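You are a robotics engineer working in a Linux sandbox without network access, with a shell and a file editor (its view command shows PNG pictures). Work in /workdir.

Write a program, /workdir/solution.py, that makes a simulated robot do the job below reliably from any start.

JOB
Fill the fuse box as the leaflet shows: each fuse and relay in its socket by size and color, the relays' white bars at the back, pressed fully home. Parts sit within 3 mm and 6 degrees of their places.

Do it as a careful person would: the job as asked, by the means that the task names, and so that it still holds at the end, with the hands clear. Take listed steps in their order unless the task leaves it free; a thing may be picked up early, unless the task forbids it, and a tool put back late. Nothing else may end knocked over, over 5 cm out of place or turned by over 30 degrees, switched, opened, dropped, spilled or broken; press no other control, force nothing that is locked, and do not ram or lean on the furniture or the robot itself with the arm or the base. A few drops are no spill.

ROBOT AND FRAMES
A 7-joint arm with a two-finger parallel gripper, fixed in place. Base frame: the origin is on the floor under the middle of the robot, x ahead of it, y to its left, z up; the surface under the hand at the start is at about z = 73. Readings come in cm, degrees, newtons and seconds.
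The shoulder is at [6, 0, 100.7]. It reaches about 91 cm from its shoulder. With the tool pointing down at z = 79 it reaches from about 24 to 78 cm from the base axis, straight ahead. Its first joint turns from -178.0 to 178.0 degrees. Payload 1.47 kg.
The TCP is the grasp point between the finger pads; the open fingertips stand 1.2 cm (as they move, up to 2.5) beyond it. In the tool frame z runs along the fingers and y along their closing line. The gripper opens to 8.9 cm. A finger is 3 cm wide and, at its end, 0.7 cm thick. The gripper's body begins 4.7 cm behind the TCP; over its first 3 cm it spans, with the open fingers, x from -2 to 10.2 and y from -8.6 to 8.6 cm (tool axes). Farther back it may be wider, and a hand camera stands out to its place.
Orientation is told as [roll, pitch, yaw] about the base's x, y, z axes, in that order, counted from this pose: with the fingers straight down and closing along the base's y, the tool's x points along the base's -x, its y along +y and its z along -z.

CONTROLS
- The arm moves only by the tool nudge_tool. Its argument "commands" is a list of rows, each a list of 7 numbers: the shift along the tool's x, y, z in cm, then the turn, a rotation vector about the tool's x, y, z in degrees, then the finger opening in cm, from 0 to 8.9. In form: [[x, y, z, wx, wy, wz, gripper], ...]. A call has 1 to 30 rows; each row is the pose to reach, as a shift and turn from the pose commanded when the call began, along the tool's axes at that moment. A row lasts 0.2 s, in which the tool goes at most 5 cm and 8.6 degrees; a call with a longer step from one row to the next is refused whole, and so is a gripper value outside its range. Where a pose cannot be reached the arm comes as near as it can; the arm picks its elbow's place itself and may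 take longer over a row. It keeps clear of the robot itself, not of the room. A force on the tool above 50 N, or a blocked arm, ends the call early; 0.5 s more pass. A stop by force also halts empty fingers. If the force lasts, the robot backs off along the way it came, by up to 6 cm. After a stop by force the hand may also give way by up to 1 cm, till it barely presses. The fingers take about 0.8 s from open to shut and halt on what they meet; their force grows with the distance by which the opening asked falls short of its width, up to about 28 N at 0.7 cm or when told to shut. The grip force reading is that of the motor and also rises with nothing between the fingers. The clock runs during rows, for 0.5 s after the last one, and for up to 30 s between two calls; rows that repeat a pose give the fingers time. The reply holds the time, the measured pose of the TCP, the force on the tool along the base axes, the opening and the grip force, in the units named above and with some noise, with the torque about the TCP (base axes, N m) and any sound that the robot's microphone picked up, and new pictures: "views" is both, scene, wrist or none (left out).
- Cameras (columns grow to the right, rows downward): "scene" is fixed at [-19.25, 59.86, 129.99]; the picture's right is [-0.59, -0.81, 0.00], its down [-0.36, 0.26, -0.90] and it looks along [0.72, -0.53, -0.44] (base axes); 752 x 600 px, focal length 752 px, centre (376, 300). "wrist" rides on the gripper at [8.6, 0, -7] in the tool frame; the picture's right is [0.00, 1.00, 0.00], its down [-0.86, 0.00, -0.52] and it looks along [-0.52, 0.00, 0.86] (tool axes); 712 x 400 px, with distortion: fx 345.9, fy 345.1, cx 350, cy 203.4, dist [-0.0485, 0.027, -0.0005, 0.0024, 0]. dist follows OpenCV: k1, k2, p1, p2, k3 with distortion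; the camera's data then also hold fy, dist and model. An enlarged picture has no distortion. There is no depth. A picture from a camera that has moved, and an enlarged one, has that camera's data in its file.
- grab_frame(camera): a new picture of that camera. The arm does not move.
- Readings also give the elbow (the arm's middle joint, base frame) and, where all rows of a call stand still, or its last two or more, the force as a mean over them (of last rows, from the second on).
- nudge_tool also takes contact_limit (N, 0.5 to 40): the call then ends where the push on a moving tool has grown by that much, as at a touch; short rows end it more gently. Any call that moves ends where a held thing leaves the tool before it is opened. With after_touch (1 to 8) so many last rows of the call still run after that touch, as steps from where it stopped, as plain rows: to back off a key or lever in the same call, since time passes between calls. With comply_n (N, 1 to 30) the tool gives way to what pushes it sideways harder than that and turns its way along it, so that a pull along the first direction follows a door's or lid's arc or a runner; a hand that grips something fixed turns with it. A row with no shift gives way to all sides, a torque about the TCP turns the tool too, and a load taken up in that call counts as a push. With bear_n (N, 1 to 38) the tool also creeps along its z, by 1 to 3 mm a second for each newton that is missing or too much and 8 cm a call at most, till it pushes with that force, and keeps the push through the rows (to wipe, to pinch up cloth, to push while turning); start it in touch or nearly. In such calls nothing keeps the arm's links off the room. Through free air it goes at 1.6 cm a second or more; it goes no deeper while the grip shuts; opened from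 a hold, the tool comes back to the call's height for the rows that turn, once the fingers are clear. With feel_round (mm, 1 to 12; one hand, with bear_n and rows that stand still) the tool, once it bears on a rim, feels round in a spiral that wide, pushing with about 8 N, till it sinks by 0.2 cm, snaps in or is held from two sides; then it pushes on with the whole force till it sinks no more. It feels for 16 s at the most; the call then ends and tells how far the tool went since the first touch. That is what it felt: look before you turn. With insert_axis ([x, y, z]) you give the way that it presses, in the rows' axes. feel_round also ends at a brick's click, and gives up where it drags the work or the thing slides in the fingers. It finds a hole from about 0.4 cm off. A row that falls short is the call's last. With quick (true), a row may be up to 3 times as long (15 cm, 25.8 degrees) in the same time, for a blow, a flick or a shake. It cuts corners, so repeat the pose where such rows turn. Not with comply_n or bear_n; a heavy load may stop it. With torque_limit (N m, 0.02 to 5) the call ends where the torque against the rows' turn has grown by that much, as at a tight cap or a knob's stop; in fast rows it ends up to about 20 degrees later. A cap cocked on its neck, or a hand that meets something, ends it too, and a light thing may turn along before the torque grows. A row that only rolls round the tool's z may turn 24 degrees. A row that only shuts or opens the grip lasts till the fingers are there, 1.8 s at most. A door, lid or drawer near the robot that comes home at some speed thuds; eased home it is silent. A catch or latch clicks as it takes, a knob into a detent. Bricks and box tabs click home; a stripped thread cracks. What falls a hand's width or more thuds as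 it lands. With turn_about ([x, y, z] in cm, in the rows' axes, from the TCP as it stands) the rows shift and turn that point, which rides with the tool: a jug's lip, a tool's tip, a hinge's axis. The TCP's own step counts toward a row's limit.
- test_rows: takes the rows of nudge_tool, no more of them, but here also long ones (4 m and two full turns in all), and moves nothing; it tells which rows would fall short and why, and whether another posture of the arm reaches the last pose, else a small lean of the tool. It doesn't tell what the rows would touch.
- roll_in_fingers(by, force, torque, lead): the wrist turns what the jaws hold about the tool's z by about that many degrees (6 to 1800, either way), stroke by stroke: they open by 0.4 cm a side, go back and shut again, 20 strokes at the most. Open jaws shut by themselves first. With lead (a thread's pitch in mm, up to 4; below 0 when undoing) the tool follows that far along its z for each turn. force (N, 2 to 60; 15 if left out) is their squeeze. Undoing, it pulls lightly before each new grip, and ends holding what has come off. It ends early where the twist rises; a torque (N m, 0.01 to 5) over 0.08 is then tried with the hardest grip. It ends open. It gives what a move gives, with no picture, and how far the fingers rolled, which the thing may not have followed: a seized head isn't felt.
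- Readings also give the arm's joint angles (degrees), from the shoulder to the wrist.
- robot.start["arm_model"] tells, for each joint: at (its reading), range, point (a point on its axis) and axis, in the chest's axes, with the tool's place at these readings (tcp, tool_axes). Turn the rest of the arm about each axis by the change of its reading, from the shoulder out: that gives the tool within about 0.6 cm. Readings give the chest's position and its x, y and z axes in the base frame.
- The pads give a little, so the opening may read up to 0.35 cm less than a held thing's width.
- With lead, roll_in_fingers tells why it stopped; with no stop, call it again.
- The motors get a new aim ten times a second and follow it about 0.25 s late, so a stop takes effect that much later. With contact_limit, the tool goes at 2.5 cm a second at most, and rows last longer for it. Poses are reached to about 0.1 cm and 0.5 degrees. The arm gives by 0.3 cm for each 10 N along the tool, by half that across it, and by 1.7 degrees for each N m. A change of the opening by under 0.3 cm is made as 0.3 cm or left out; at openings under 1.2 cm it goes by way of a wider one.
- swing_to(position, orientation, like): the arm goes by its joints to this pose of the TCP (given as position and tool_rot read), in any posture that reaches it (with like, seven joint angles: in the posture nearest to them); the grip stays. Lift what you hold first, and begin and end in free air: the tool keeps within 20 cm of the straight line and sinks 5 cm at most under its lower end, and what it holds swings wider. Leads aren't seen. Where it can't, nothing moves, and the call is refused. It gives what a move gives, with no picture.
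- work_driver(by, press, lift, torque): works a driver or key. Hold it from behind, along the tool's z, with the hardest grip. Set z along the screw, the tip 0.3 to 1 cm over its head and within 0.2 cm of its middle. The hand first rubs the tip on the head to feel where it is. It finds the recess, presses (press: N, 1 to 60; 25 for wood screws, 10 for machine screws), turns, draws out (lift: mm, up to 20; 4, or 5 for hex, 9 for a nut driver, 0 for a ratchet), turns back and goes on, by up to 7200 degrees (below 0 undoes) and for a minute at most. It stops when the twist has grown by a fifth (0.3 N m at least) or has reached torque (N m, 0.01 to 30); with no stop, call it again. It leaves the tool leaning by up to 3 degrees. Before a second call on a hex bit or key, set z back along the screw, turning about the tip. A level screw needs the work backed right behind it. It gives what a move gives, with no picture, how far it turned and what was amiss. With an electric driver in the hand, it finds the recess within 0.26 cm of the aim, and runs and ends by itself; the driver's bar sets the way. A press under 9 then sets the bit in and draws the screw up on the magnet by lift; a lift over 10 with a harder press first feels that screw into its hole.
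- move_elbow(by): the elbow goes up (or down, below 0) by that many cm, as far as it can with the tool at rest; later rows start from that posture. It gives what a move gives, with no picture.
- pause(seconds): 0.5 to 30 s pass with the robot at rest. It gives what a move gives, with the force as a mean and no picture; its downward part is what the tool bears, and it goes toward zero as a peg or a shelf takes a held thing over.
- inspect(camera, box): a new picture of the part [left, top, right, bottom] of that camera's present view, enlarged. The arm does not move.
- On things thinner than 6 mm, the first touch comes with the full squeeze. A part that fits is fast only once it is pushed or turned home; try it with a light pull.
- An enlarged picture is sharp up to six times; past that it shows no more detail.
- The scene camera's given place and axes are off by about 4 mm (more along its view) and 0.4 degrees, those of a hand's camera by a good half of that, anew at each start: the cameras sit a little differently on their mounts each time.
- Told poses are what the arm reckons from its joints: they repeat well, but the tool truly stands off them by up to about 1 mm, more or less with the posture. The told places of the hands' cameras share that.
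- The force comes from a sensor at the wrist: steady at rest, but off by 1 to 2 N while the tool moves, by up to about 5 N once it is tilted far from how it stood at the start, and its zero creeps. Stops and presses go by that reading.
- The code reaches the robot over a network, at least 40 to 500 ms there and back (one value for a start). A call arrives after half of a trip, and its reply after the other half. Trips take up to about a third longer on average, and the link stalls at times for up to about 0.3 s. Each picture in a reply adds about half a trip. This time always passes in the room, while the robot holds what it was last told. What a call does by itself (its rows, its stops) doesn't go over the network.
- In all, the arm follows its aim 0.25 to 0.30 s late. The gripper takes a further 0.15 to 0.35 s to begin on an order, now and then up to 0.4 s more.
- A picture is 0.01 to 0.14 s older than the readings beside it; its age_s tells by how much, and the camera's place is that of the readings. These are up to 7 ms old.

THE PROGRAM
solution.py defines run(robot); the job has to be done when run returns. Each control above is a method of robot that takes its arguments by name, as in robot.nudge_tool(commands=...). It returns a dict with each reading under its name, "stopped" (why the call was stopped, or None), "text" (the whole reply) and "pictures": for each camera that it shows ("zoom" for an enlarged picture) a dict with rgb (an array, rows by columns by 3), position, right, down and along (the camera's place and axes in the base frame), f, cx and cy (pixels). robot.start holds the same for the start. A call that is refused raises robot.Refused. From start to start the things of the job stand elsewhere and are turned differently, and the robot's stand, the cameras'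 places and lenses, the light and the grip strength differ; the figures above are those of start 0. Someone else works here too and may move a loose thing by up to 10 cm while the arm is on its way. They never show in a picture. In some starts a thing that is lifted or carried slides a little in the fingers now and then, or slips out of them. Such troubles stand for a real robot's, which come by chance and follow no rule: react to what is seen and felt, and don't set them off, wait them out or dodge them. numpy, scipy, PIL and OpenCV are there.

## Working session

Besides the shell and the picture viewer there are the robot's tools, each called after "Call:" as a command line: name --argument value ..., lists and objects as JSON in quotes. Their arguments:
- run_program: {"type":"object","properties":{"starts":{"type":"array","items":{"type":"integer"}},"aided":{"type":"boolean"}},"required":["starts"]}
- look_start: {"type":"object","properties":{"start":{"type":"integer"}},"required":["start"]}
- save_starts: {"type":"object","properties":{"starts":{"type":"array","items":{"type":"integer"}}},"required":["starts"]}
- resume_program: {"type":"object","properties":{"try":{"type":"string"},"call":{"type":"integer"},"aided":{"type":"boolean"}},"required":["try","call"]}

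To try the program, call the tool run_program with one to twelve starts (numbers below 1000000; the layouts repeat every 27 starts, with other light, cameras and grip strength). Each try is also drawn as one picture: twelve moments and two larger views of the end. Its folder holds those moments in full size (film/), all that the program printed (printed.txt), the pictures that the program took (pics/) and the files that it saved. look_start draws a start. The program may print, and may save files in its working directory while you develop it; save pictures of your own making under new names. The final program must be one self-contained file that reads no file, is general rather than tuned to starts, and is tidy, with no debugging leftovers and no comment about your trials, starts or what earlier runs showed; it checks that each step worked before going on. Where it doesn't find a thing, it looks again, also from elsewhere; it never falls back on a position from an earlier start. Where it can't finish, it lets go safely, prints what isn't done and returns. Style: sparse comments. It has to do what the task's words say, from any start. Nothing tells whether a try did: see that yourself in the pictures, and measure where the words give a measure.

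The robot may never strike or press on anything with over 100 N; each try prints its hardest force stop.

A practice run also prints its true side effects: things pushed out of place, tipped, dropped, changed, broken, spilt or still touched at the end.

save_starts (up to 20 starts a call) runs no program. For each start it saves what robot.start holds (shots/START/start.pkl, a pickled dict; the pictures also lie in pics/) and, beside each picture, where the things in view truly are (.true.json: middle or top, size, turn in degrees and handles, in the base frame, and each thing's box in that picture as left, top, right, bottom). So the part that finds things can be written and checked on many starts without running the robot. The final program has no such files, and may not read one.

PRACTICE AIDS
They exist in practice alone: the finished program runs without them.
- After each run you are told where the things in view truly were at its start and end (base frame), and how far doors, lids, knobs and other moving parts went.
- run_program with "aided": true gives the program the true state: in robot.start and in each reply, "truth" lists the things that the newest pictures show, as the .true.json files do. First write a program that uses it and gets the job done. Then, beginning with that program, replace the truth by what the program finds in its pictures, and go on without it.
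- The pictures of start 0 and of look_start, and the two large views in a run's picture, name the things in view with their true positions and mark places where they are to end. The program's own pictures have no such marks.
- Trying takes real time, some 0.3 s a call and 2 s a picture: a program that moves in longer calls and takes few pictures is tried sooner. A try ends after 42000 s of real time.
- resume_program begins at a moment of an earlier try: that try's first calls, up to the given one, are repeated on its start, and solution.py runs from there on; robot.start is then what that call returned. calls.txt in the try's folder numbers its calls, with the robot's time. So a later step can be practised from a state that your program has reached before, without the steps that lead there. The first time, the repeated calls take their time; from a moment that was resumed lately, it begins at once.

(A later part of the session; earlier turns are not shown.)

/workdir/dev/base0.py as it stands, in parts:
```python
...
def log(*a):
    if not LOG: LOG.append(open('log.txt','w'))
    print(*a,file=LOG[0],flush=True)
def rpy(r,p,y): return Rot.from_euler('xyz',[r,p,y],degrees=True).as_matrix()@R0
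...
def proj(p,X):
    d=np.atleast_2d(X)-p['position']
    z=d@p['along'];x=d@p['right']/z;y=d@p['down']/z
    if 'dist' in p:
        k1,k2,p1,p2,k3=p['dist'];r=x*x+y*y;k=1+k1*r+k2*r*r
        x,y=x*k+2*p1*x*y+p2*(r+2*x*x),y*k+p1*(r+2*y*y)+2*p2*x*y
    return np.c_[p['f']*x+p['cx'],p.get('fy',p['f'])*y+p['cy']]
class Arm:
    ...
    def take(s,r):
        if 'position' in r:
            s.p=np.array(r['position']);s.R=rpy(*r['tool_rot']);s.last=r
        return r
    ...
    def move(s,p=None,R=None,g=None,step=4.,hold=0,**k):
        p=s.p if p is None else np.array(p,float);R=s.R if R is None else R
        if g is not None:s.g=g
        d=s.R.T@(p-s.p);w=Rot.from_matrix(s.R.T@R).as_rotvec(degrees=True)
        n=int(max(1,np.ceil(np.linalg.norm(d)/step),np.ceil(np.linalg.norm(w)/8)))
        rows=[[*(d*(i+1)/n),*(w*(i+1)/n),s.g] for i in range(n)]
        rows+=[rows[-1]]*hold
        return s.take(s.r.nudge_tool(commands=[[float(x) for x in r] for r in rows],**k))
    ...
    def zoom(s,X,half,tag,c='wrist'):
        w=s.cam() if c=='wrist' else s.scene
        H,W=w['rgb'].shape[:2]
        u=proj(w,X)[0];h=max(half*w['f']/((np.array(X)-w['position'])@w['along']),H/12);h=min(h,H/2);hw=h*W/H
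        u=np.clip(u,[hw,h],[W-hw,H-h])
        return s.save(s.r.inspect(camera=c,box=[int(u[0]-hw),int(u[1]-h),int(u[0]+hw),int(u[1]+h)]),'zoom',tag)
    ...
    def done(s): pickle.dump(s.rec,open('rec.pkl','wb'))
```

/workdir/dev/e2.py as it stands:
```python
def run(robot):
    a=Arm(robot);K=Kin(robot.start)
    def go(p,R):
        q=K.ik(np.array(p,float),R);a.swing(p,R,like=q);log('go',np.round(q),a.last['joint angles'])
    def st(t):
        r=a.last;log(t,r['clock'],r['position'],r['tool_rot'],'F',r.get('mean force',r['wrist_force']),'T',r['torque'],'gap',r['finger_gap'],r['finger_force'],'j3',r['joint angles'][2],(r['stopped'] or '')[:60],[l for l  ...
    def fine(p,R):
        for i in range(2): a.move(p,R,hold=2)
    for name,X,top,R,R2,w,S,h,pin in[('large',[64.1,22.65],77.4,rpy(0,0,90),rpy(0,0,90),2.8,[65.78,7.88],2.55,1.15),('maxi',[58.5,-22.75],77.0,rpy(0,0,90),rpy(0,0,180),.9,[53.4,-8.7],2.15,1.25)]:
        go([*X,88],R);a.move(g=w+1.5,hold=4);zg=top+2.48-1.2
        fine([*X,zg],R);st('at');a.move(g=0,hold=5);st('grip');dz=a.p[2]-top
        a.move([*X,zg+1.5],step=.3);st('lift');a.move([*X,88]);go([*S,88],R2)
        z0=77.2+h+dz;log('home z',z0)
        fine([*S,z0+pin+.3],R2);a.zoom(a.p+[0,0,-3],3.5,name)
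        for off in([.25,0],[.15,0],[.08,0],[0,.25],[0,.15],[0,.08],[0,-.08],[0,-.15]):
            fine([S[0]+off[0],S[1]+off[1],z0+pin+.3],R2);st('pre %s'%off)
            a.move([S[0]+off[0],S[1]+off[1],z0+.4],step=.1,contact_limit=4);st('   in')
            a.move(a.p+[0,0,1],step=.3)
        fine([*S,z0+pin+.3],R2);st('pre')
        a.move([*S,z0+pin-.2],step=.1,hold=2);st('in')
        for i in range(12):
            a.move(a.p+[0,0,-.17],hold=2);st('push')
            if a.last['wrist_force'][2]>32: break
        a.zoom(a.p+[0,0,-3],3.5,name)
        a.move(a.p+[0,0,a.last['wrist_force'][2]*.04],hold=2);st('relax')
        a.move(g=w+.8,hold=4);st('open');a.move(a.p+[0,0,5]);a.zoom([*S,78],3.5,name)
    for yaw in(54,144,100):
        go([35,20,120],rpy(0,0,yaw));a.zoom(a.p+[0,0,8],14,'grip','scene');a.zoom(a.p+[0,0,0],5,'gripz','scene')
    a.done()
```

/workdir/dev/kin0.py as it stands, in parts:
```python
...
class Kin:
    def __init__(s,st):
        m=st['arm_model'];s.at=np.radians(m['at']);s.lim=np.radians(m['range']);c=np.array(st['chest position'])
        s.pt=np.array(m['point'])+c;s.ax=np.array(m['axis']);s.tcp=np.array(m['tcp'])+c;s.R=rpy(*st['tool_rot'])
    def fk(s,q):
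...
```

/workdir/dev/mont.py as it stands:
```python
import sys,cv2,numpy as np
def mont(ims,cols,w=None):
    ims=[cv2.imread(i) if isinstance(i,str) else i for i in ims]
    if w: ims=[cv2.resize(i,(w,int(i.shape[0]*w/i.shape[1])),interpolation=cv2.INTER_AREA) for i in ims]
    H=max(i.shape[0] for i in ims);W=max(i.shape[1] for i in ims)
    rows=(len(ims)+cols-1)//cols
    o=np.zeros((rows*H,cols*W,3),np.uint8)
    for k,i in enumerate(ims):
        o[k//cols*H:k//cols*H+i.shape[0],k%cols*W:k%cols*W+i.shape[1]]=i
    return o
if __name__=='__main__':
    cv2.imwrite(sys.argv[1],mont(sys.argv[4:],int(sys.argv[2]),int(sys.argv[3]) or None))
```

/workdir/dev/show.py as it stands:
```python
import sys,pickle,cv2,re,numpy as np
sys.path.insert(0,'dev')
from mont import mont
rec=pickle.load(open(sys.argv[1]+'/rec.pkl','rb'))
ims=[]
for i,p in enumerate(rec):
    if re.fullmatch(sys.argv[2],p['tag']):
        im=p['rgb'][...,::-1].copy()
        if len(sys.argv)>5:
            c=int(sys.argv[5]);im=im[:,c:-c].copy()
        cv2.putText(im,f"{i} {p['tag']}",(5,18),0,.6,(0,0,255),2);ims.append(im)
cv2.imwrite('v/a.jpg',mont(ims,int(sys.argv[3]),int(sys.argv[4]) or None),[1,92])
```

View /workdir/v/b.jpg

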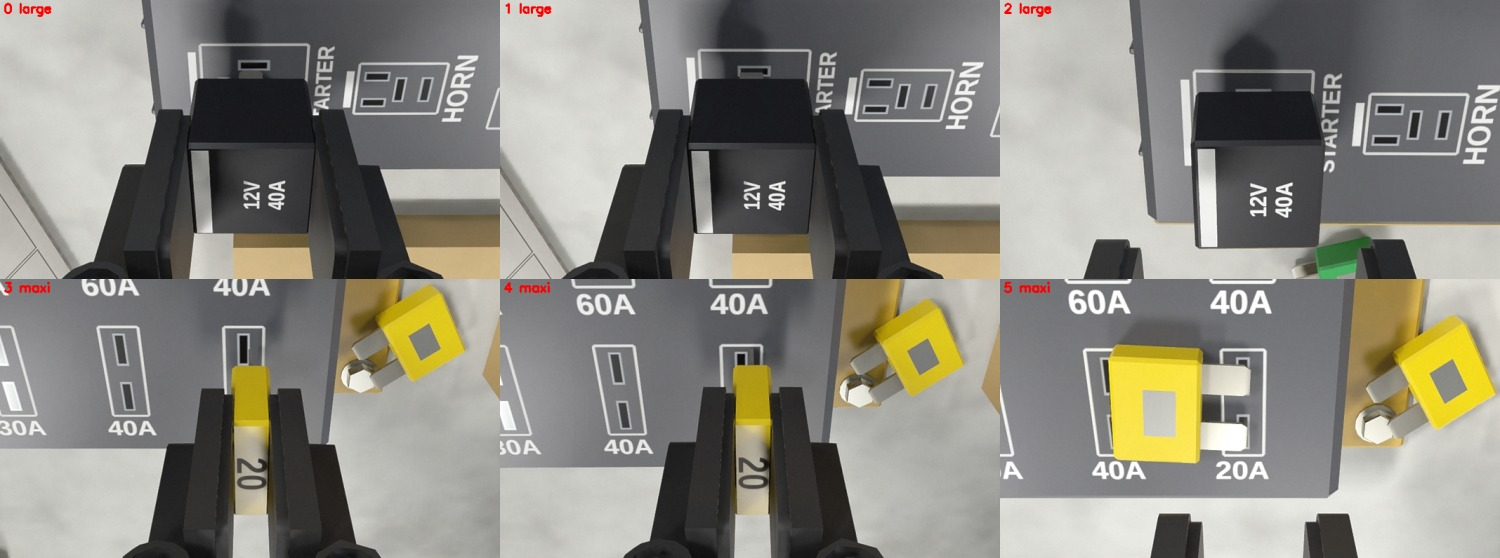

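View /workdir/v/a.jpg

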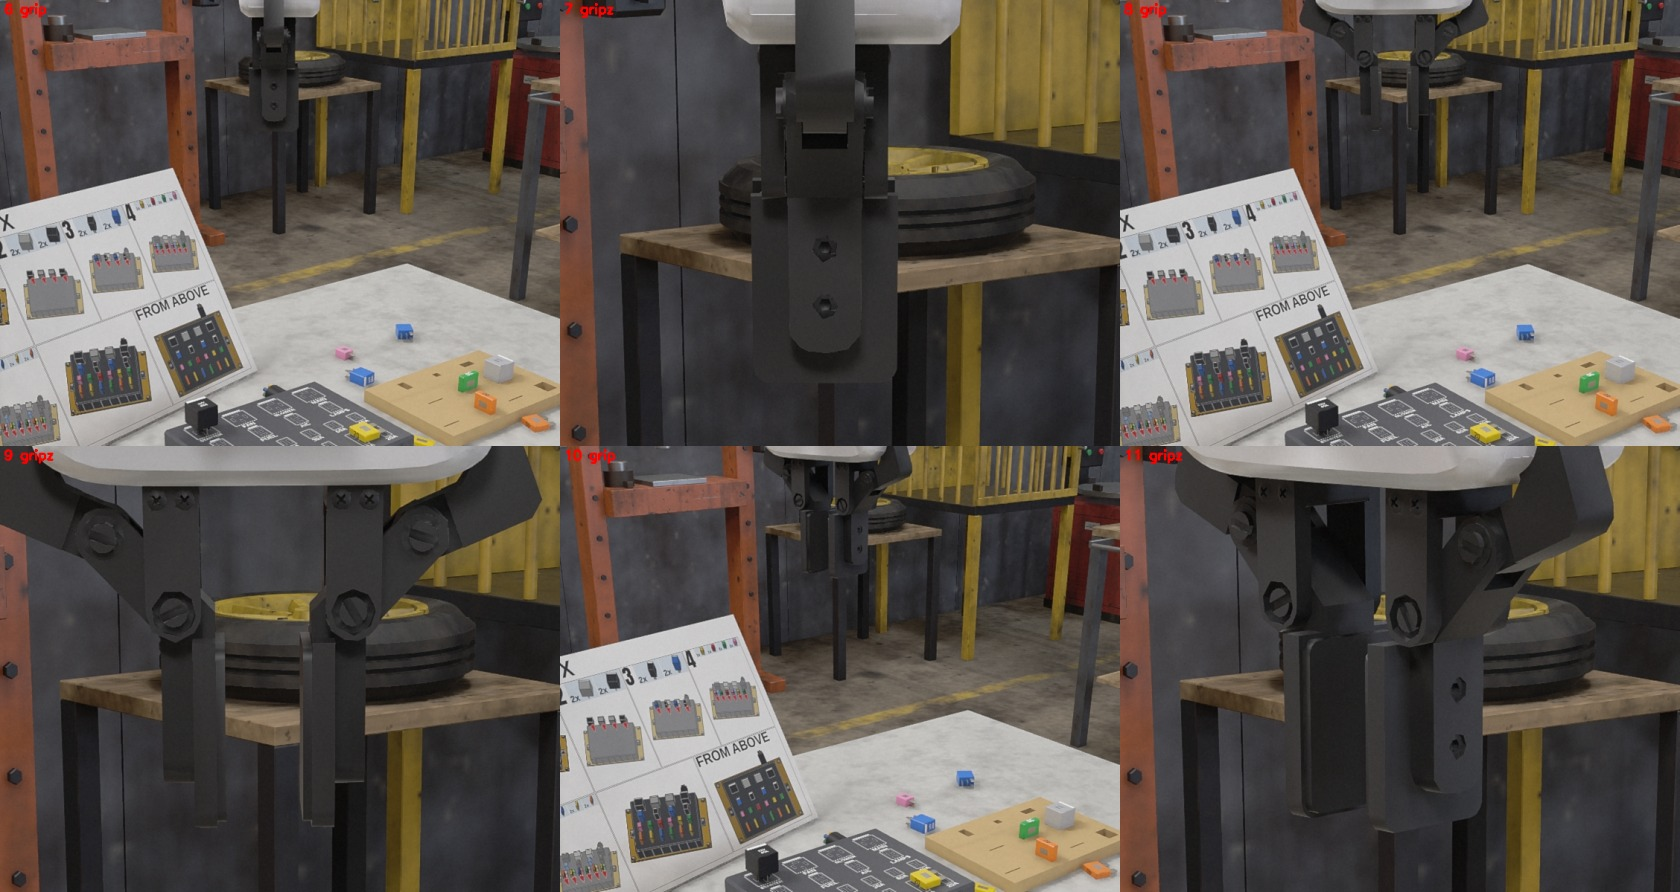

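```bash
cd /workdir; python3 - <<'E'
s=open('dev/e2.py').read()
head=s[:s.index("    for name,X,top")]
open('dev/head.py','w').write(head.replace("[:60]","[:400]"))
E
cat > dev/e3.py <<'E'
    def feel(n=25,mm=3,**k):
        a.take(robot.nudge_tool(commands=[[0,0,0,0,0,0,0]]*3,bear_n=n,feel_round=mm,insert_axis=(a.R.T@[0,0,-1.]).tolist(),**k));st('feel')
    def out(w,name,S):
        a.zoom(a.p+3*a.R[:,2],3.5,name)
        F=np.array(a.last['wrist_force'])
        a.move(a.p+[0,0,F[2]*.04],hold=2);st('relax')
        a.move(g=w+.8,hold=4);st('open');a.move(a.p+[0,0,5]);a.zoom([*S,78],3.5,name)
    for name,X,top,R,R2,w,S,h,pin in[('large',[64.1,22.65],77.4,rpy(0,0,90),rpy(0,0,90),2.8,[65.78,7.88],2.55,1.15),('maxi',[58.5,-22.75],77.0,rpy(0,0,90),rpy(0,0,180),.9,[53.4,-8.7],2.15,1.25),
            ('small',[64.1,28.5],77.4,rpy(0,0,90),rpy(0,0,180),1.55,[61.53,2.58],2.55,1.15)]:
        go([*X,88],R);a.move(g=w+1.5,hold=4);zg=top+2.48-1.2
        fine([*X,zg],R);a.move(g=0,hold=5);st('grip');dz=a.p[2]-top
        a.move([*X,zg+1.5],step=.3);a.move([*X,88]);go([*S,88],R2)
        z0=77.2+h+dz;log(name,'home z',z0)
        fine([*S,z0+pin+.2],R2);st('pre');a.zoom(a.p+[0,0,-3],3.5,name)
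        feel();out(w,name,S)
    for name,C,az,L,w,t,S,h,pin,el in[('cart',[39.0,4.9],None,3.1,1.7,1.3,[57.68,-5.15],2.0,1.1,30),('omaxi',[48.3,-30.7],None,3.4,2.9,.9,[53.4,8.5],2.15,1.25,30)]:
        az=np.radians({'cart':1,'omaxi':75}[name]);u=np.array([np.cos(az),np.sin(az),0]);n=np.array([0,0,1.]);e=np.radians(el)
        z=-(np.cos(e)*u+np.sin(e)*n);x=np.cos(e)*n-np.sin(e)*u;R=np.c_[x,np.cross(z,x),z]
        O=np.array([*C,73+t/2])+u*(L/2-h)
        A=O+u*1.35-n*(t/2+.03);p=A+1.6*x-2.48*z
        go(p+[0,0,12],R);a.move(g=w+1.5,hold=4);a.move(p+[0,0,1],R);a.move(p-[0,0,.5],R,step=.15,contact_limit=4);st('touch %s'%p.round(2))
        a.zoom(a.p+[0,0,5],14,'sc','scene')
        a.move(a.p+[0,0,.1],hold=2);a.zoom(a.p+3*a.R[:,2],3.5,name);a.move(g=0,hold=5);st('grip')
        Oh=a.R.T@(O-a.p);Oh[1]=0
        a.move(a.p+[0,0,12])
        n2=np.array([0,np.sign(S[1]),0]);u2=n
        z=-(np.cos(e)*u2+np.sin(e)*n2);x=np.cos(e)*n2-np.sin(e)*u2;R2=np.c_[x,np.cross(z,x),z]
        p2=np.array([*S,77.2])-R2@Oh;log(name,'home',p2)
        go(p2+[0,0,9],R2);fine(p2+[0,0,pin+.2],R2);st('pre');a.zoom(a.p+3*a.R[:,2],3.5,name)
        feel();a.zoom(a.p+[0,0,5],14,'sc','scene');out(w,name,S)
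    a.done()
E
cat dev/base0.py dev/kin0.py dev/head.py dev/e3.py > solution.py
```

```text
(no output)
```

Call:
run_program --starts '[0]'

```text
start 0: the program ran to its end; ended at 179 s after 91 calls; force stops 0; side effects: none; picture: runs/007_start0/film.png
truly, at the start (base frame, cm): black large relay middle [48.9, -42.5, 74.4], turned 113.0 degrees; grey large relay middle [58.5, -34.3, 75.5], turned 90.0 degrees; grey large relay middle [58.5, 28.5, 75.5], turned 180.0 degrees; black large relay middle [64.1, 22.7, 75.5], turned 180.0 degrees; blue small relay middle [71.8, -21.5, 73.8], turned -83.0 degrees; black small relay middle [41.8, 31.8, 73.8], turned -17.0 degrees; blue small relay middle [79.3, -37.1, 73.8], turned 56.0 degrees; black small relay middle [64.1, 28.5, 75.5], turned 90.0 degrees; pink cartridge fuse middle [78.6, -25.1, 73.6], turned 94.0 degrees; green cartridge fuse middle [68.4, 40.5, 73.6], turned 155.0 degrees; red cartridge fuse middle [55.1, 45.6, 73.6], turned 69.0 degrees; pink cartridge fuse middle [63.6, 42.2, 73.6], turned 50.0 degrees; yellow cartridge fuse middle [39.0, 4.9, 73.6], turned 91.0 degrees; green cartridge fuse middle [62.6, 15.7, 73.6], turned -74.0 degrees; orange maxi fuse middle [48.3, -30.7, 73.4], turned 165.0 degrees; yellow maxi fuse middle [58.5, -22.7, 75.3], turned -90.0 degrees
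truly, at the end (base frame, cm): black large relay middle [48.9, -42.5, 74.4], turned 113.0 degrees; grey large relay middle [58.5, -34.3, 75.5], turned 90.0 degrees; grey large relay middle [58.5, 28.5, 75.5], turned 180.0 degrees; black large relay middle [65.8, 7.8, 78.4], turned 180.0 degrees; blue small relay middle [71.8, -21.5, 73.8], turned -83.0 degrees; black small relay middle [41.8, 31.8, 73.8], turned -17.0 degrees; blue small relay middle [79.3, -37.1, 73.8], turned 56.0 degrees; black small relay middle [61.6, 2.6, 78.4], turned 180.0 degrees; pink cartridge fuse middle [78.6, -25.1, 73.6], turned 94.0 degrees; green cartridge fuse middle [68.4, 40.5, 73.6], turned 155.0 degrees; red cartridge fuse middle [55.1, 45.6, 73.6], turned 69.0 degrees; pink cartridge fuse middle [63.6, 42.2, 73.6], turned 50.0 degrees; yellow cartridge fuse middle [39.0, 4.9, 73.6], turned 91.0 degrees; green cartridge fuse middle [62.6, 15.7, 73.6], turned -74.0 degrees; orange maxi fuse middle [48.3, -30.7, 73.4], turned 165.0 degrees; yellow maxi fuse middle [53.5, -8.5, 77.7], turned 0.0 degrees
```

```bash
cd /workdir; d=$(ls -d runs/*|tail -1); echo $d; cut -c1-550 $d/log.txt | sed 's/: the force on the tool.*\[\]//; s/, / /g; s/ \[\]//'; python3 dev/show.py $d '.*' 6 320 100
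```

```text
runs/007_start0
go [ 21.  34.  -0.  84.  -0.  62. 111.] [22.8 34.6 -1.9 83.4 1.1 62.1 110.7]
grip 13.3 [64.13 22.67 78.74] [0.0 -0.1 90.0] F [-0.11 0.07 0.1] T [-0.03 -0.06 0.0] gap 2.79 27.9 j3 -1.9 
go [ 8. 30. -0. 90. -0. 59. 98.] [7.7 30.1 -0.2 90.5 0.2 59.3 97.4]
large home z 81.08999999999999
pre 19.9 [65.82 7.89 82.44] [0.3 0.3 90.0] F [-0.04 0.08 -0.31] T [-0.02 -0.01 -0.01] gap 2.79 27.4 j3 -0.6 
feel 23.6 [65.84 7.85 81.56] [1.5 0.9 89.9] F [-3.02 -0.48 8.78] T [-0.01 -0.02 -0.02] gap 2.79 27.7 j3 -1.1 stopped in row 3: it sank and bears again or is held from two sides; the commanded pose is now the measured one ['the tool went since the first touch: [0.01 -0.04 -0.64]']
relax 24.9 [65.84 7.86 81.56] [1.5 0.9 89.9] F [-0.15 0.29 0.23] T [-0.02 0.0 0.0] gap 2.79 28.0 j3 -1.1 
open 27.3 [65.84 7.85 81.55] [1.5 0.9 89.9] F [-0.05 0.23 0.06] T [-0.05 0.01 -0.01] gap 3.6 0.1 j3 -1.1 
go [-23.  24.   0.  99.  -0.  56.  67.] [-22.3 24.2 -1.5 99.5 1.1 56.2 65.9]
grip 37.2 [58.51 -22.75 78.3] [0.0 -0.1 90.0] F [0.07 0.09 0.07] T [0.01 0.04 0.0] gap 0.88 27.8 j3 -1.9 
go [-10.   8.  -0. 122.   0.  50. -10.] [-12.1 8.3 1.8 121.9 -0.3 49.8 -10.2]
maxi home z 80.65
pre 45.0 [53.46 -8.73 82.23] [0.0 0.1 -180.0] F [-0.14 0.78 6.07] T [0.01 0.07 -0.01] gap 0.88 27.9 j3 1.6 
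feel 51.6 [53.57 -8.45 80.98] [0.8 0.4 -179.9] F [-0.87 -0.07 9.06] T [-0.03 0.02 -0.03] gap 0.88 27.8 j3 1.4 stopped in row 3: it sank and bears again or is held from two sides; the commanded pose is now the measured one ['the tool went since the first touch: [0.12 0.27 -1.23]' 'heard: snap']
relax 52.9 [53.57 -8.45 80.98] [0.8 0.4 -179.9] F [0.48 -0.18 0.53] T [0.0 0.02 -0.02] gap 0.88 28.0 j3 1.3 
open 54.9 [53.57 -8.45 80.98] [0.8 0.4 -179.9] F [0.19 0.08 0.11] T [-0.06 -0.01 0.0] gap 1.67 0.1 j3 1.3 
go [ 26.  40.  -0.  75.  -0.  65. 116.] [26.7 39.8 -0.7 74.6 0.3 65.7 116.1]
grip 66.4 [64.06 28.47 78.69] [0.0 -0.1 90.0] F [0.14 -0.06 0.01] T [0.04 0.03 0.0] gap 1.56 27.2 j3 -0.9 
go [  3.  21.   0. 104.   0.  55.   3.] [1.1 21.3 1.6 104.0 -0.7 54.8 3.2]
small home z 81.03999999999999
pre 74.9 [61.55 2.61 82.38] [0.0 0.1 179.8] F [0.22 0.15 -0.09] T [-0.05 0.04 0.0] gap 1.56 27.6 j3 1.5 
feel 91.4 [61.75 2.78 81.56] [2.1 -2.7 -180.0] F [-0.28 -0.16 9.21] T [0.0 -0.04 0.0] gap 1.56 28.1 j3 0.7 stopped in row 3: it sank and bears again or is held from two sides; the commanded pose is now the measured one ['the tool went since the first touch: [0.22 0.17 -0.41]']
relax 92.7 [61.75 2.78 81.57] [2.1 -2.8 -180.0] F [0.01 0.13 0.13] T [0.03 0.01 -0.01] gap 1.56 27.8 j3 0.7 
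open 94.5 [61.75 2.78 81.56] [2.1 -2.8 -180.0] F [0.14 0.0 0.06] T [0.0 0.04 -0.01] gap 2.35 0.0 j3 0.7 
go [ -17.   39.   28.   92.   -5.  112. -164.] [-19.0 39.5 30.5 92.5 -6.1 112.2 -163.7]
touch [41.25  4.94 75.6 ] 104.4 [41.39 4.99 77.04] [0.0 54.5 0.7] F [0.2 0.4 1.5] T [-0.05 -0.14 0.05] gap 3.23 0.0 j3 27.4 stopped in row 3
grip 108.0 [41.35 4.97 77.19] [-0.1 55.4 0.7] F [0.34 0.17 0.38] T [-0.01 -0.02 -0.01] gap 0.0 22.8 j3 27.3 
cart home [57.68       -8.45402101 80.27561679]
go [-21.  22.  -0. 102.  30.  70.  55.] [-17.9 22.2 -3.2 102.4 31.3 70.2 54.4]
pre 117.0 [57.7 -8.56 81.58] [0.1 -30.1 90.1] F [0.34 0.13 0.3] T [-0.02 0.05 0.03] gap 0.0 23.0 j3 -0.2 
feel 135.4 [57.77 -8.12 80.02] [-0.8 -29.6 90.7] F [0.85 -0.37 7.85] T [-0.06 -0.05 0.01] gap 0.0 22.3 j3 0.1  ['the tool went since the first touch: [0.04 0.47 -0.01]']
relax 136.8 [57.68 -8.08 80.03] [-0.5 -29.6 90.5] F [2.89 -0.68 3.09] T [-0.08 -0.01 0.05] gap 0.0 21.9 j3 0.0 
open 139.0 [57.61 -8.1 80.14] [-0.4 -29.9 90.4] F [1.45 -0.2 4.92] T [-0.04 0.03 0.04] gap 2.48 0.1 j3 0.0 
go [ -7.  50.  -0.  88. 116. -73. -44.] [-8.5 50.3 2.2 87.7 115.0 -74.2 -43.2]
touch [ 48.88 -28.53  75.6 ] 148.5 [49.03 -28.6 77.23] [-1.6 60.4 73.6] F [-0.4 0.6 2.6] T [-0.08 -0.01 -0.06] gap 4.39 0.0 j3 -0.2 stopped in row 3
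grip 152.4 [48.91 -28.47 77.3] [0.6 60.1 75.8] F [0.22 0.13 0.61] T [0.0 0.01 -0.03] gap 0.0 22.1 j3 0.1 
omaxi home [53.4        12.35496052 79.95498721]
go [ 26.  18.  -0. 108. -28.  70. -50.] [26.1 18.2 0.1 108.2 -28.6 70.3 -50.0]
pre 161.1 [53.37 12.35 81.4] [-0.3 -29.8 -89.9] F [0.11 0.0 0.08] T [-0.01 0.01 -0.01] gap 0.0 22.3 j3 -0.2 
feel 174.7 [53.46 13.56 78.56] [0.4 -32.8 -91.2] F [-0.22 1.73 7.32] T [0.01 0.02 -0.02] gap 0.0 21.9 j3 -0.4 stopped in row 3: it sank and bears again or is held from two sides; the commanded pose is now the measured one ['the tool went since the first touch: [0.0 1.03 -0.67]']
relax 176.1 [53.46 13.55 78.57] [0.4 -32.6 -91.2] F [0.17 0.48 0.14] T [-0.01 -0.01 0.0] gap 0.0 22.6 j3 -0.4 
open 178.3 [53.51 13.58 78.57] [0.5 -32.7 -91.3] F [-0.22 0.35 0.79] T [-0.05 0.0 -0.02] gap 3.67 0.1 j3 -0.4 
```

View /workdir/v/a.jpg

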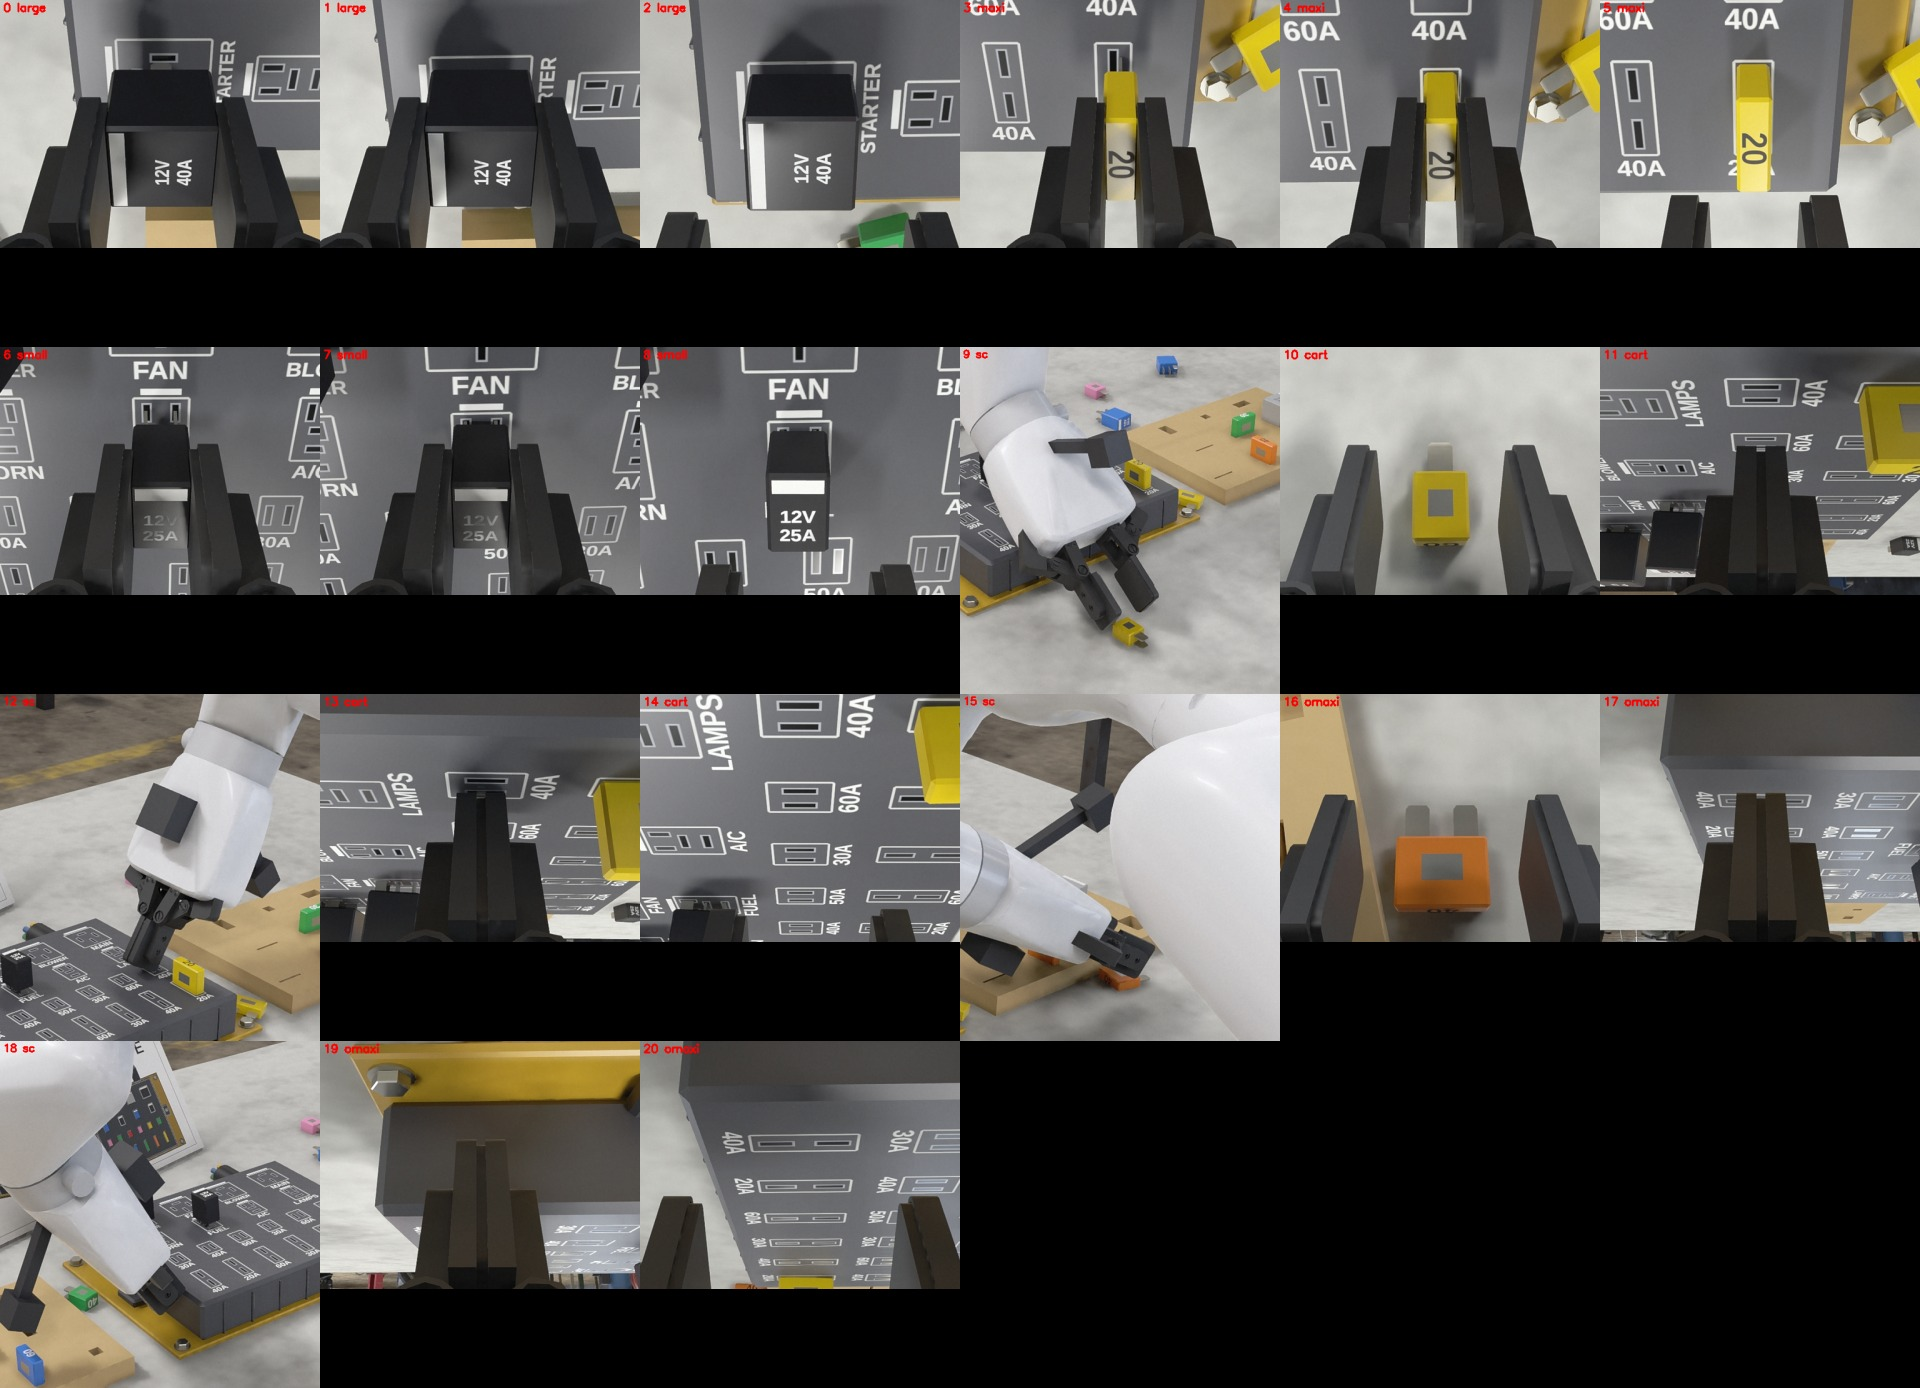

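```bash
cd /workdir; cat > dev/ov.py <<'E'
import pickle,cv2,sys,numpy as np,itertools
sys.path.insert(0,'dev')
from base0 import *
from mont import mont
def wire(im,p,R,t,lo,hi,col=(0,255,0),sh=(0,0)):
    C=np.array(list(itertools.product(*zip(lo,hi))))
    uv=proj(p,C@R.T+t)+sh
    for i in range(8):
        for b in(1,2,4):
            if not i&b: cv2.line(im,tuple((uv[i]*16).astype(int)),tuple((uv[i|b]*16).astype(int)),col,1,16,4)
if __name__=='__main__':
    r5=pickle.load(open('runs/005_start0/rec.pkl','rb'));r7=pickle.load(open('runs/007_start0/rec.pkl','rb'))
    G=[p for p in r5 if p['tag']=='grip']
    ims=[]
    for p in (G[3],r7[12],r7[15]):
        im=(255*(p['rgb'][...,::-1]/255.)**.7).astype('u1');g=p['gap']/2
        sh=np.array([-.004,.0105])*p['f']
        for lo,hi in[((-1.6,g,-1.6),(1.6,g+.7,2.47)),((-1.6,-g-.7,-1.6),(1.6,-g,2.47)),((-6,-1.8,-12.4),(-3.6,1.8,-8.6)),((7.4,-1.3,-10),(11,1.3,-6.2))]:
            wire(im,p,p['tR'],p['tp'],lo,hi,sh=sh)
        ims.append(im)
    cv2.imwrite('v/a.jpg',mont(ims,3,640))
E
python3 dev/ov.py
cat > dev/e4.py <<'E'
    def feel(n=25,mm=3,**k):
        a.take(robot.nudge_tool(commands=[[0,0,0,0,0,0,0]]*3,bear_n=n,feel_round=mm,insert_axis=(a.R.T@[0,0,-1.]).tolist(),**k));st('feel')
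    def out(w,name,S):
        a.zoom(a.p+3*a.R[:,2],3.5,name)
        a.move(g=w+.8,hold=4);st('open');a.move(a.p+[0,0,7]);a.zoom([*S,78],3.5,name)
    a.move(a.p+[0,0,3],g=0,hold=4)
    R=rpy(0,0,180)
    S=[65.8,7.85];a.move([*S,84],R);a.move([*S,82],R,step=.15,contact_limit=4);st('touch')
    for i in range(12):
        a.move(a.p+[-.1,-.012,-.15],hold=2);st('push')
        if a.last['wrist_force'][2]>40 or 'heard' in a.last: break
    a.move(a.p+[0,0,5])
    S=[61.6,2.62];a.move([*S,84],R);a.move([*S,83],R);a.move([*S,82],R,step=.15,contact_limit=4);st('touch')
    a.take(robot.nudge_tool(commands=[[0,0,0,0,0,0,0]]*10,bear_n=38));st('bear')
    a.move(a.p+[0,0,7])
    n=np.array([0,0,1.])
    for name,C,az,L,w,t,S,h,pin,el in[('cart',[39.0,4.9],1,3.1,1.7,1.3,[57.75,-5.1],2.0,1.1,32),('omaxi',[48.3,-30.7],75,3.4,2.9,.9,[53.5,8.5],2.15,1.25,32)]:
        u=np.array([np.cos(np.radians(az)),np.sin(np.radians(az)),0]);c=np.array([*C,73+t/2])+u*(L-h)/2
        R=rpy(0,0,az+180);go([*c[:2],90],R);a.move(g=w+1.2,hold=4);fine([*c[:2],75.65],R);a.move(g=0,hold=5);st('grip')
        a.move(a.p+[0,0,8]);R=rpy(0,0,270);go([40,0,84],R);fine([40,0,75.68],R);st('laid');a.move(g=w+1.2,hold=4);c=np.r_[a.p[:2],c[2]];a.move(a.p+[0,0,10])
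        u=np.array([0,1.,0]);e=np.radians(el)
        z=-(np.cos(e)*u+np.sin(e)*n);x=np.cos(e)*n-np.sin(e)*u;R=np.c_[x,np.cross(z,x),z]
        O=c-u*h/2
        A=O+u*1.3-n*(t/2+.03);p=A+1.6*x-2.48*z
        go(p+[0,0,10],R);a.move(p+[0,0,1],R);fine(p+[0,0,.4],R);a.move(p-[0,0,.5],R,step=.1,contact_limit=4);st('touch %s'%p.round(2))
        a.zoom(a.p+[0,0,3],9,'sc','scene')
        a.move(a.p+[0,0,.05],hold=2);a.zoom(a.p+3*a.R[:,2],3.5,name);a.move(g=0,hold=5);st('grip')
        Oh=a.R.T@(O-a.p);Oh[1]=0
        a.move(a.p+[0,0,12]);a.zoom(a.p+3*a.R[:,2],3.5,name)
        n2=np.array([0,np.sign(S[1]),0]);u2=n
        z=-(np.cos(e)*u2+np.sin(e)*n2);x=np.cos(e)*n2-np.sin(e)*u2;R2=np.c_[x,np.cross(z,x),z]
        p2=np.array([*S,77.2])-R2@Oh;log(name,'home',p2)
        go(p2+[0,0,9],R2);a.move(p2+[0,0,pin+1],R2);fine(p2+[0,0,pin+.2],R2);st('pre');a.zoom(a.p+3*a.R[:,2],3.5,name)
        feel(30);a.zoom(a.p+[0,0,0],5,'sc','scene');out(w,name,S)
    a.done()
E
cat dev/base0.py dev/kin0.py dev/head.py dev/e4.py > solution.py; grep -n "9[45]\.\|9[67]\." runs/007_start0/calls.txt
```

```text
49:49 94.5 s nudge_tool
50:50 95.7 s nudge_tool
51:51 95.8 s inspect
```

View /workdir/v/a.jpg

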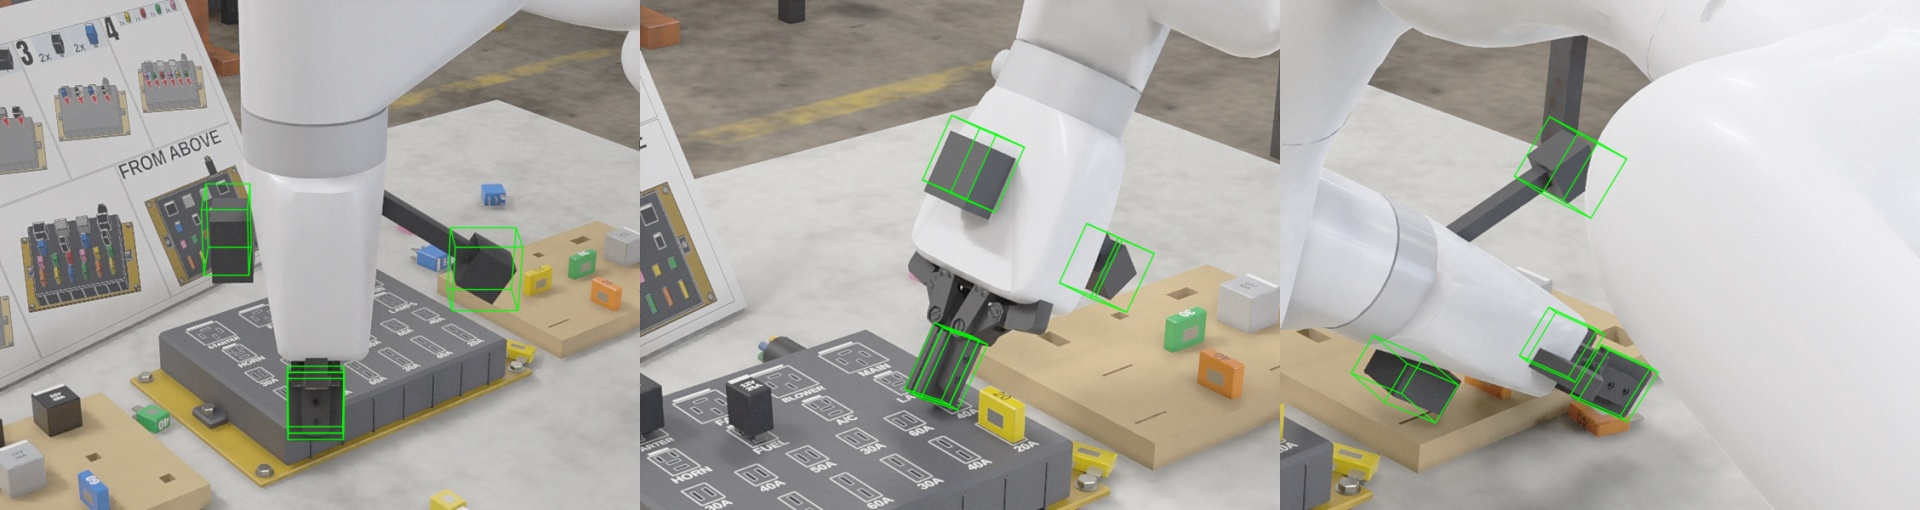

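Call:
resume_program --try "007_start0" --call 50

```text
start 0: the program crashed; ended at 136 s after 30 calls; force stops 0; side effects: w link is still touched; picture: runs/008_start0/film.png
truly, at the start (base frame, cm): black large relay middle [48.9, -42.5, 74.4], turned 113.0 degrees; grey large relay middle [58.5, -34.3, 75.5], turned 90.0 degrees; grey large relay middle [58.5, 28.5, 75.5], turned 180.0 degrees; black large relay middle [64.1, 22.7, 75.5], turned 180.0 degrees; blue small relay middle [71.8, -21.5, 73.8], turned -83.0 degrees; black small relay middle [41.8, 31.8, 73.8], turned -17.0 degrees; blue small relay middle [79.3, -37.1, 73.8], turned 56.0 degrees; black small relay middle [64.1, 28.5, 75.5], turned 90.0 degrees; pink cartridge fuse middle [78.6, -25.1, 73.6], turned 94.0 degrees; green cartridge fuse middle [68.4, 40.5, 73.6], turned 155.0 degrees; red cartridge fuse middle [55.1, 45.6, 73.6], turned 69.0 degrees; pink cartridge fuse middle [63.6, 42.2, 73.6], turned 50.0 degrees; yellow cartridge fuse middle [39.0, 4.9, 73.6], turned 91.0 degrees; green cartridge fuse middle [62.6, 15.7, 73.6], turned -74.0 degrees; orange maxi fuse middle [48.3, -30.7, 73.4], turned 165.0 degrees; yellow maxi fuse middle [58.5, -22.7, 75.3], turned -90.0 degrees
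truly, at the end (base frame, cm): grey large relay middle [58.5, 28.5, 75.5], turned 180.0 degrees; black large relay middle [65.6, 7.8, 78.4], turned 180.0 degrees; black small relay middle [41.8, 31.8, 73.8], turned -17.0 degrees; black small relay middle [61.5, 2.6, 78.0], turned 180.0 degrees; green cartridge fuse middle [68.4, 40.5, 73.6], turned 155.0 degrees; red cartridge fuse middle [55.1, 45.6, 73.6], turned 69.0 degrees; pink cartridge fuse middle [63.6, 42.2, 73.6], turned 50.0 degrees; yellow cartridge fuse middle [39.0, 5.0, 81.7], turned 91.0 degrees; green cartridge fuse middle [62.6, 15.7, 73.6], turned -74.0 degrees; blue maxi fuse middle [52.9, 25.6, 75.3], turned 180.0 degrees; slotted board middle [58.5, 28.5, 73.9], turned -90.0 degrees
Traceback (most recent call last):
  File "solution.py", line 112, in run
    a.move(a.p+[0,0,8]);R=rpy(0,0,270);go([40,0,84],R);fine([40,0,75.68],R);st('laid');a.move(g=w+1.2,hold=4);c=np.r_[a.p[:2],c[2]];a.move(a.p+[0,0,10])
                                       ~~^^^^^^^^^^^^^
  File "solution.py", line 88, in go
    q=K.ik(np.array(p,float),R);a.swing(p,R,like=q);log('go',np.round(q),a.last['joint angles'])
                                ~~~~~~~^^^^^^^^^^^^
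  File "solution.py", line 41, in swing
    return s.take(s.r.swing_to(position=[float(x) for x in p],orientation=[float(x) for x in to_rpy(R)],**k))
                  ~~~~~~~~~~~~^^^^^^^^^^^^^^^^^^^^^^^^^^^^^^^^^^^^^^^^^^^^^^^^^^^^^^^^^^^^^^^^^^^^^^^^^^^^^^
Refused: it found no way there; nothing moved
```

```bash
cd /workdir; d=$(ls -d runs/*|tail -1); echo $d; cut -c1-550 $d/log.txt | sed 's/: the force on the tool.*\[\]//; s/, / /g; s/ \[\]//'; python3 dev/show.py $d '.*' 7 280 140
```

```text
runs/008_start0
touch 101.8 [65.83 7.82 82.73] [0.2 0.0 180.0] F [-0.4 -0.2 0.5] T [0.01 0.01 0.0] gap 0.0 22.6 j3 2.1 stopped in row 12
push 103.1 [65.74 7.82 82.67] [0.2 0.2 180.0] F [0.38 -0.11 2.64] T [0.0 0.1 -0.01] gap 0.0 22.7 j3 2.1 
push 104.3 [65.71 7.82 82.66] [0.2 0.3 180.0] F [0.26 -0.11 4.04] T [0.0 0.06 0.0] gap 0.0 22.7 j3 2.1 
push 105.5 [65.7 7.81 82.66] [0.2 0.3 180.0] F [-0.18 -0.15 5.52] T [0.0 0.04 0.0] gap 0.0 22.9 j3 2.1 
push 106.7 [65.65 7.8 82.67] [-0.1 0.7 -180.0] F [1.53 0.1 7.05] T [-0.04 0.01 0.01] gap 0.0 22.7 j3 2.2 
push 107.9 [65.63 7.8 82.67] [-0.1 0.9 180.0] F [2.31 -0.41 8.04] T [-0.05 -0.08 0.01] gap 0.0 22.8 j3 2.2 
push 109.1 [65.61 7.79 82.67] [-0.1 1.1 180.0] F [1.9 0.11 10.45] T [-0.04 -0.04 -0.01] gap 0.0 22.7 j3 2.2 
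push 110.3 [65.6 7.78 82.66] [-0.1 1.2 180.0] F [2.24 -0.48 11.46] T [-0.07 -0.04 0.0] gap 0.0 21.8 j3 2.2 
push 111.5 [65.56 7.77 82.67] [-0.2 1.5 180.0] F [3.11 -0.29 13.43] T [-0.01 -0.13 0.0] gap 0.0 22.2 j3 2.2 
push 112.7 [65.56 7.77 82.67] [-0.2 1.6 180.0] F [2.93 -0.33 15.01] T [-0.02 -0.12 0.0] gap 0.0 22.2 j3 2.2 
push 114.0 [65.52 7.76 82.66] [-0.2 1.9 180.0] F [5.0 -0.13 15.49] T [-0.01 -0.21 0.0] gap 0.0 21.8 j3 2.2 
push 115.2 [65.52 7.76 82.66] [-0.2 1.9 180.0] F [3.77 -0.24 18.35] T [0.0 -0.2 0.01] gap 0.0 21.8 j3 2.2 
push 116.4 [65.51 7.75 82.67] [-0.2 2.1 180.0] F [5.33 0.0 18.92] T [-0.02 -0.22 0.01] gap 0.0 21.3 j3 2.2 
touch 120.5 [61.59 2.58 82.8] [0.3 -0.2 180.0] F [-0.4 0.1 1.2] T [-0.03 0.05 -0.01] gap 0.0 23.2 j3 1.2 stopped in row 4
bear 123.1 [61.69 2.48 82.25] [0.4 -0.3 179.9] F [-14.59 -1.47 29.63] T [-0.04 0.78 0.01] gap 0.0 21.3 j3 1.1  ['heard: snap']
go [  30.  -25.  -23.  152.  -10.   49. -164.] [-84.5 -91.4 64.3 141.2 70.1 107.0 -49.5]
grip 134.9 [39.53 4.91 75.63] [0.0 0.1 -179.1] F [0.2 0.0 0.19] T [-0.01 0.02 -0.01] gap 1.67 27.9 j3 90.1 Traceback (most recent call last):
  File "/workdir/dev/show.py", line 4, in <module>
    rec=pickle.load(open(sys.argv[1]+'/rec.pkl','rb'))
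                    ~~~~^^^^^^^^^^^^^^^^^^^^^^^^^^^^^
FileNotFoundError: [Errno 2] No such file or directory: 'runs/008_start0/rec.pkl'
```

View /workdir/v/a.jpg

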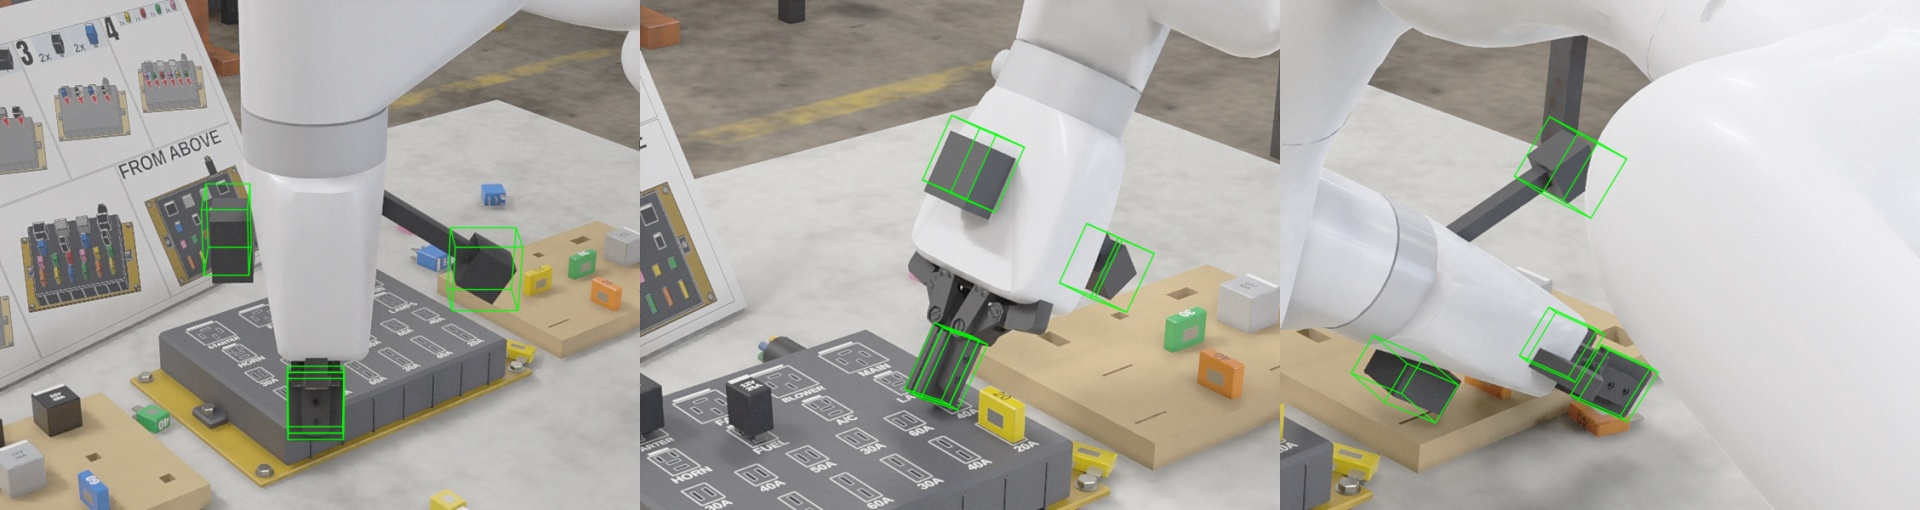

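```bash
cd /workdir; sed -i "s/s.R=rpy(\*st\['tool_rot'\])/s.R=Rot.from_matrix(np.array(m['tool_axes']).T).as_matrix()/" dev/kin0.py
python3 - <<'E'
s=open('dev/e4.py').read()
i=s.index("    for i in range(12):");j=s.index("    a.move(a.p+[0,0,5])")
s=s[:i]+"""    for b in (22,26,30,34,38):
        a.take(robot.nudge_tool(commands=[[0,0,0,0,0,0,0]]*10,bear_n=b,comply_n=3));st('bear%d'%b)
        if 'heard' in a.last: break
"""+s[j:]
s=s.replace("a.take(robot.nudge_tool(commands=[[0,0,0,0,0,0,0]]*10,bear_n=38));st('bear')","feel(38,1)")
open('dev/e4.py','w').write(s)
E
cat dev/base0.py dev/kin0.py dev/head.py dev/e4.py > solution.py
```

```text
(no output)
```

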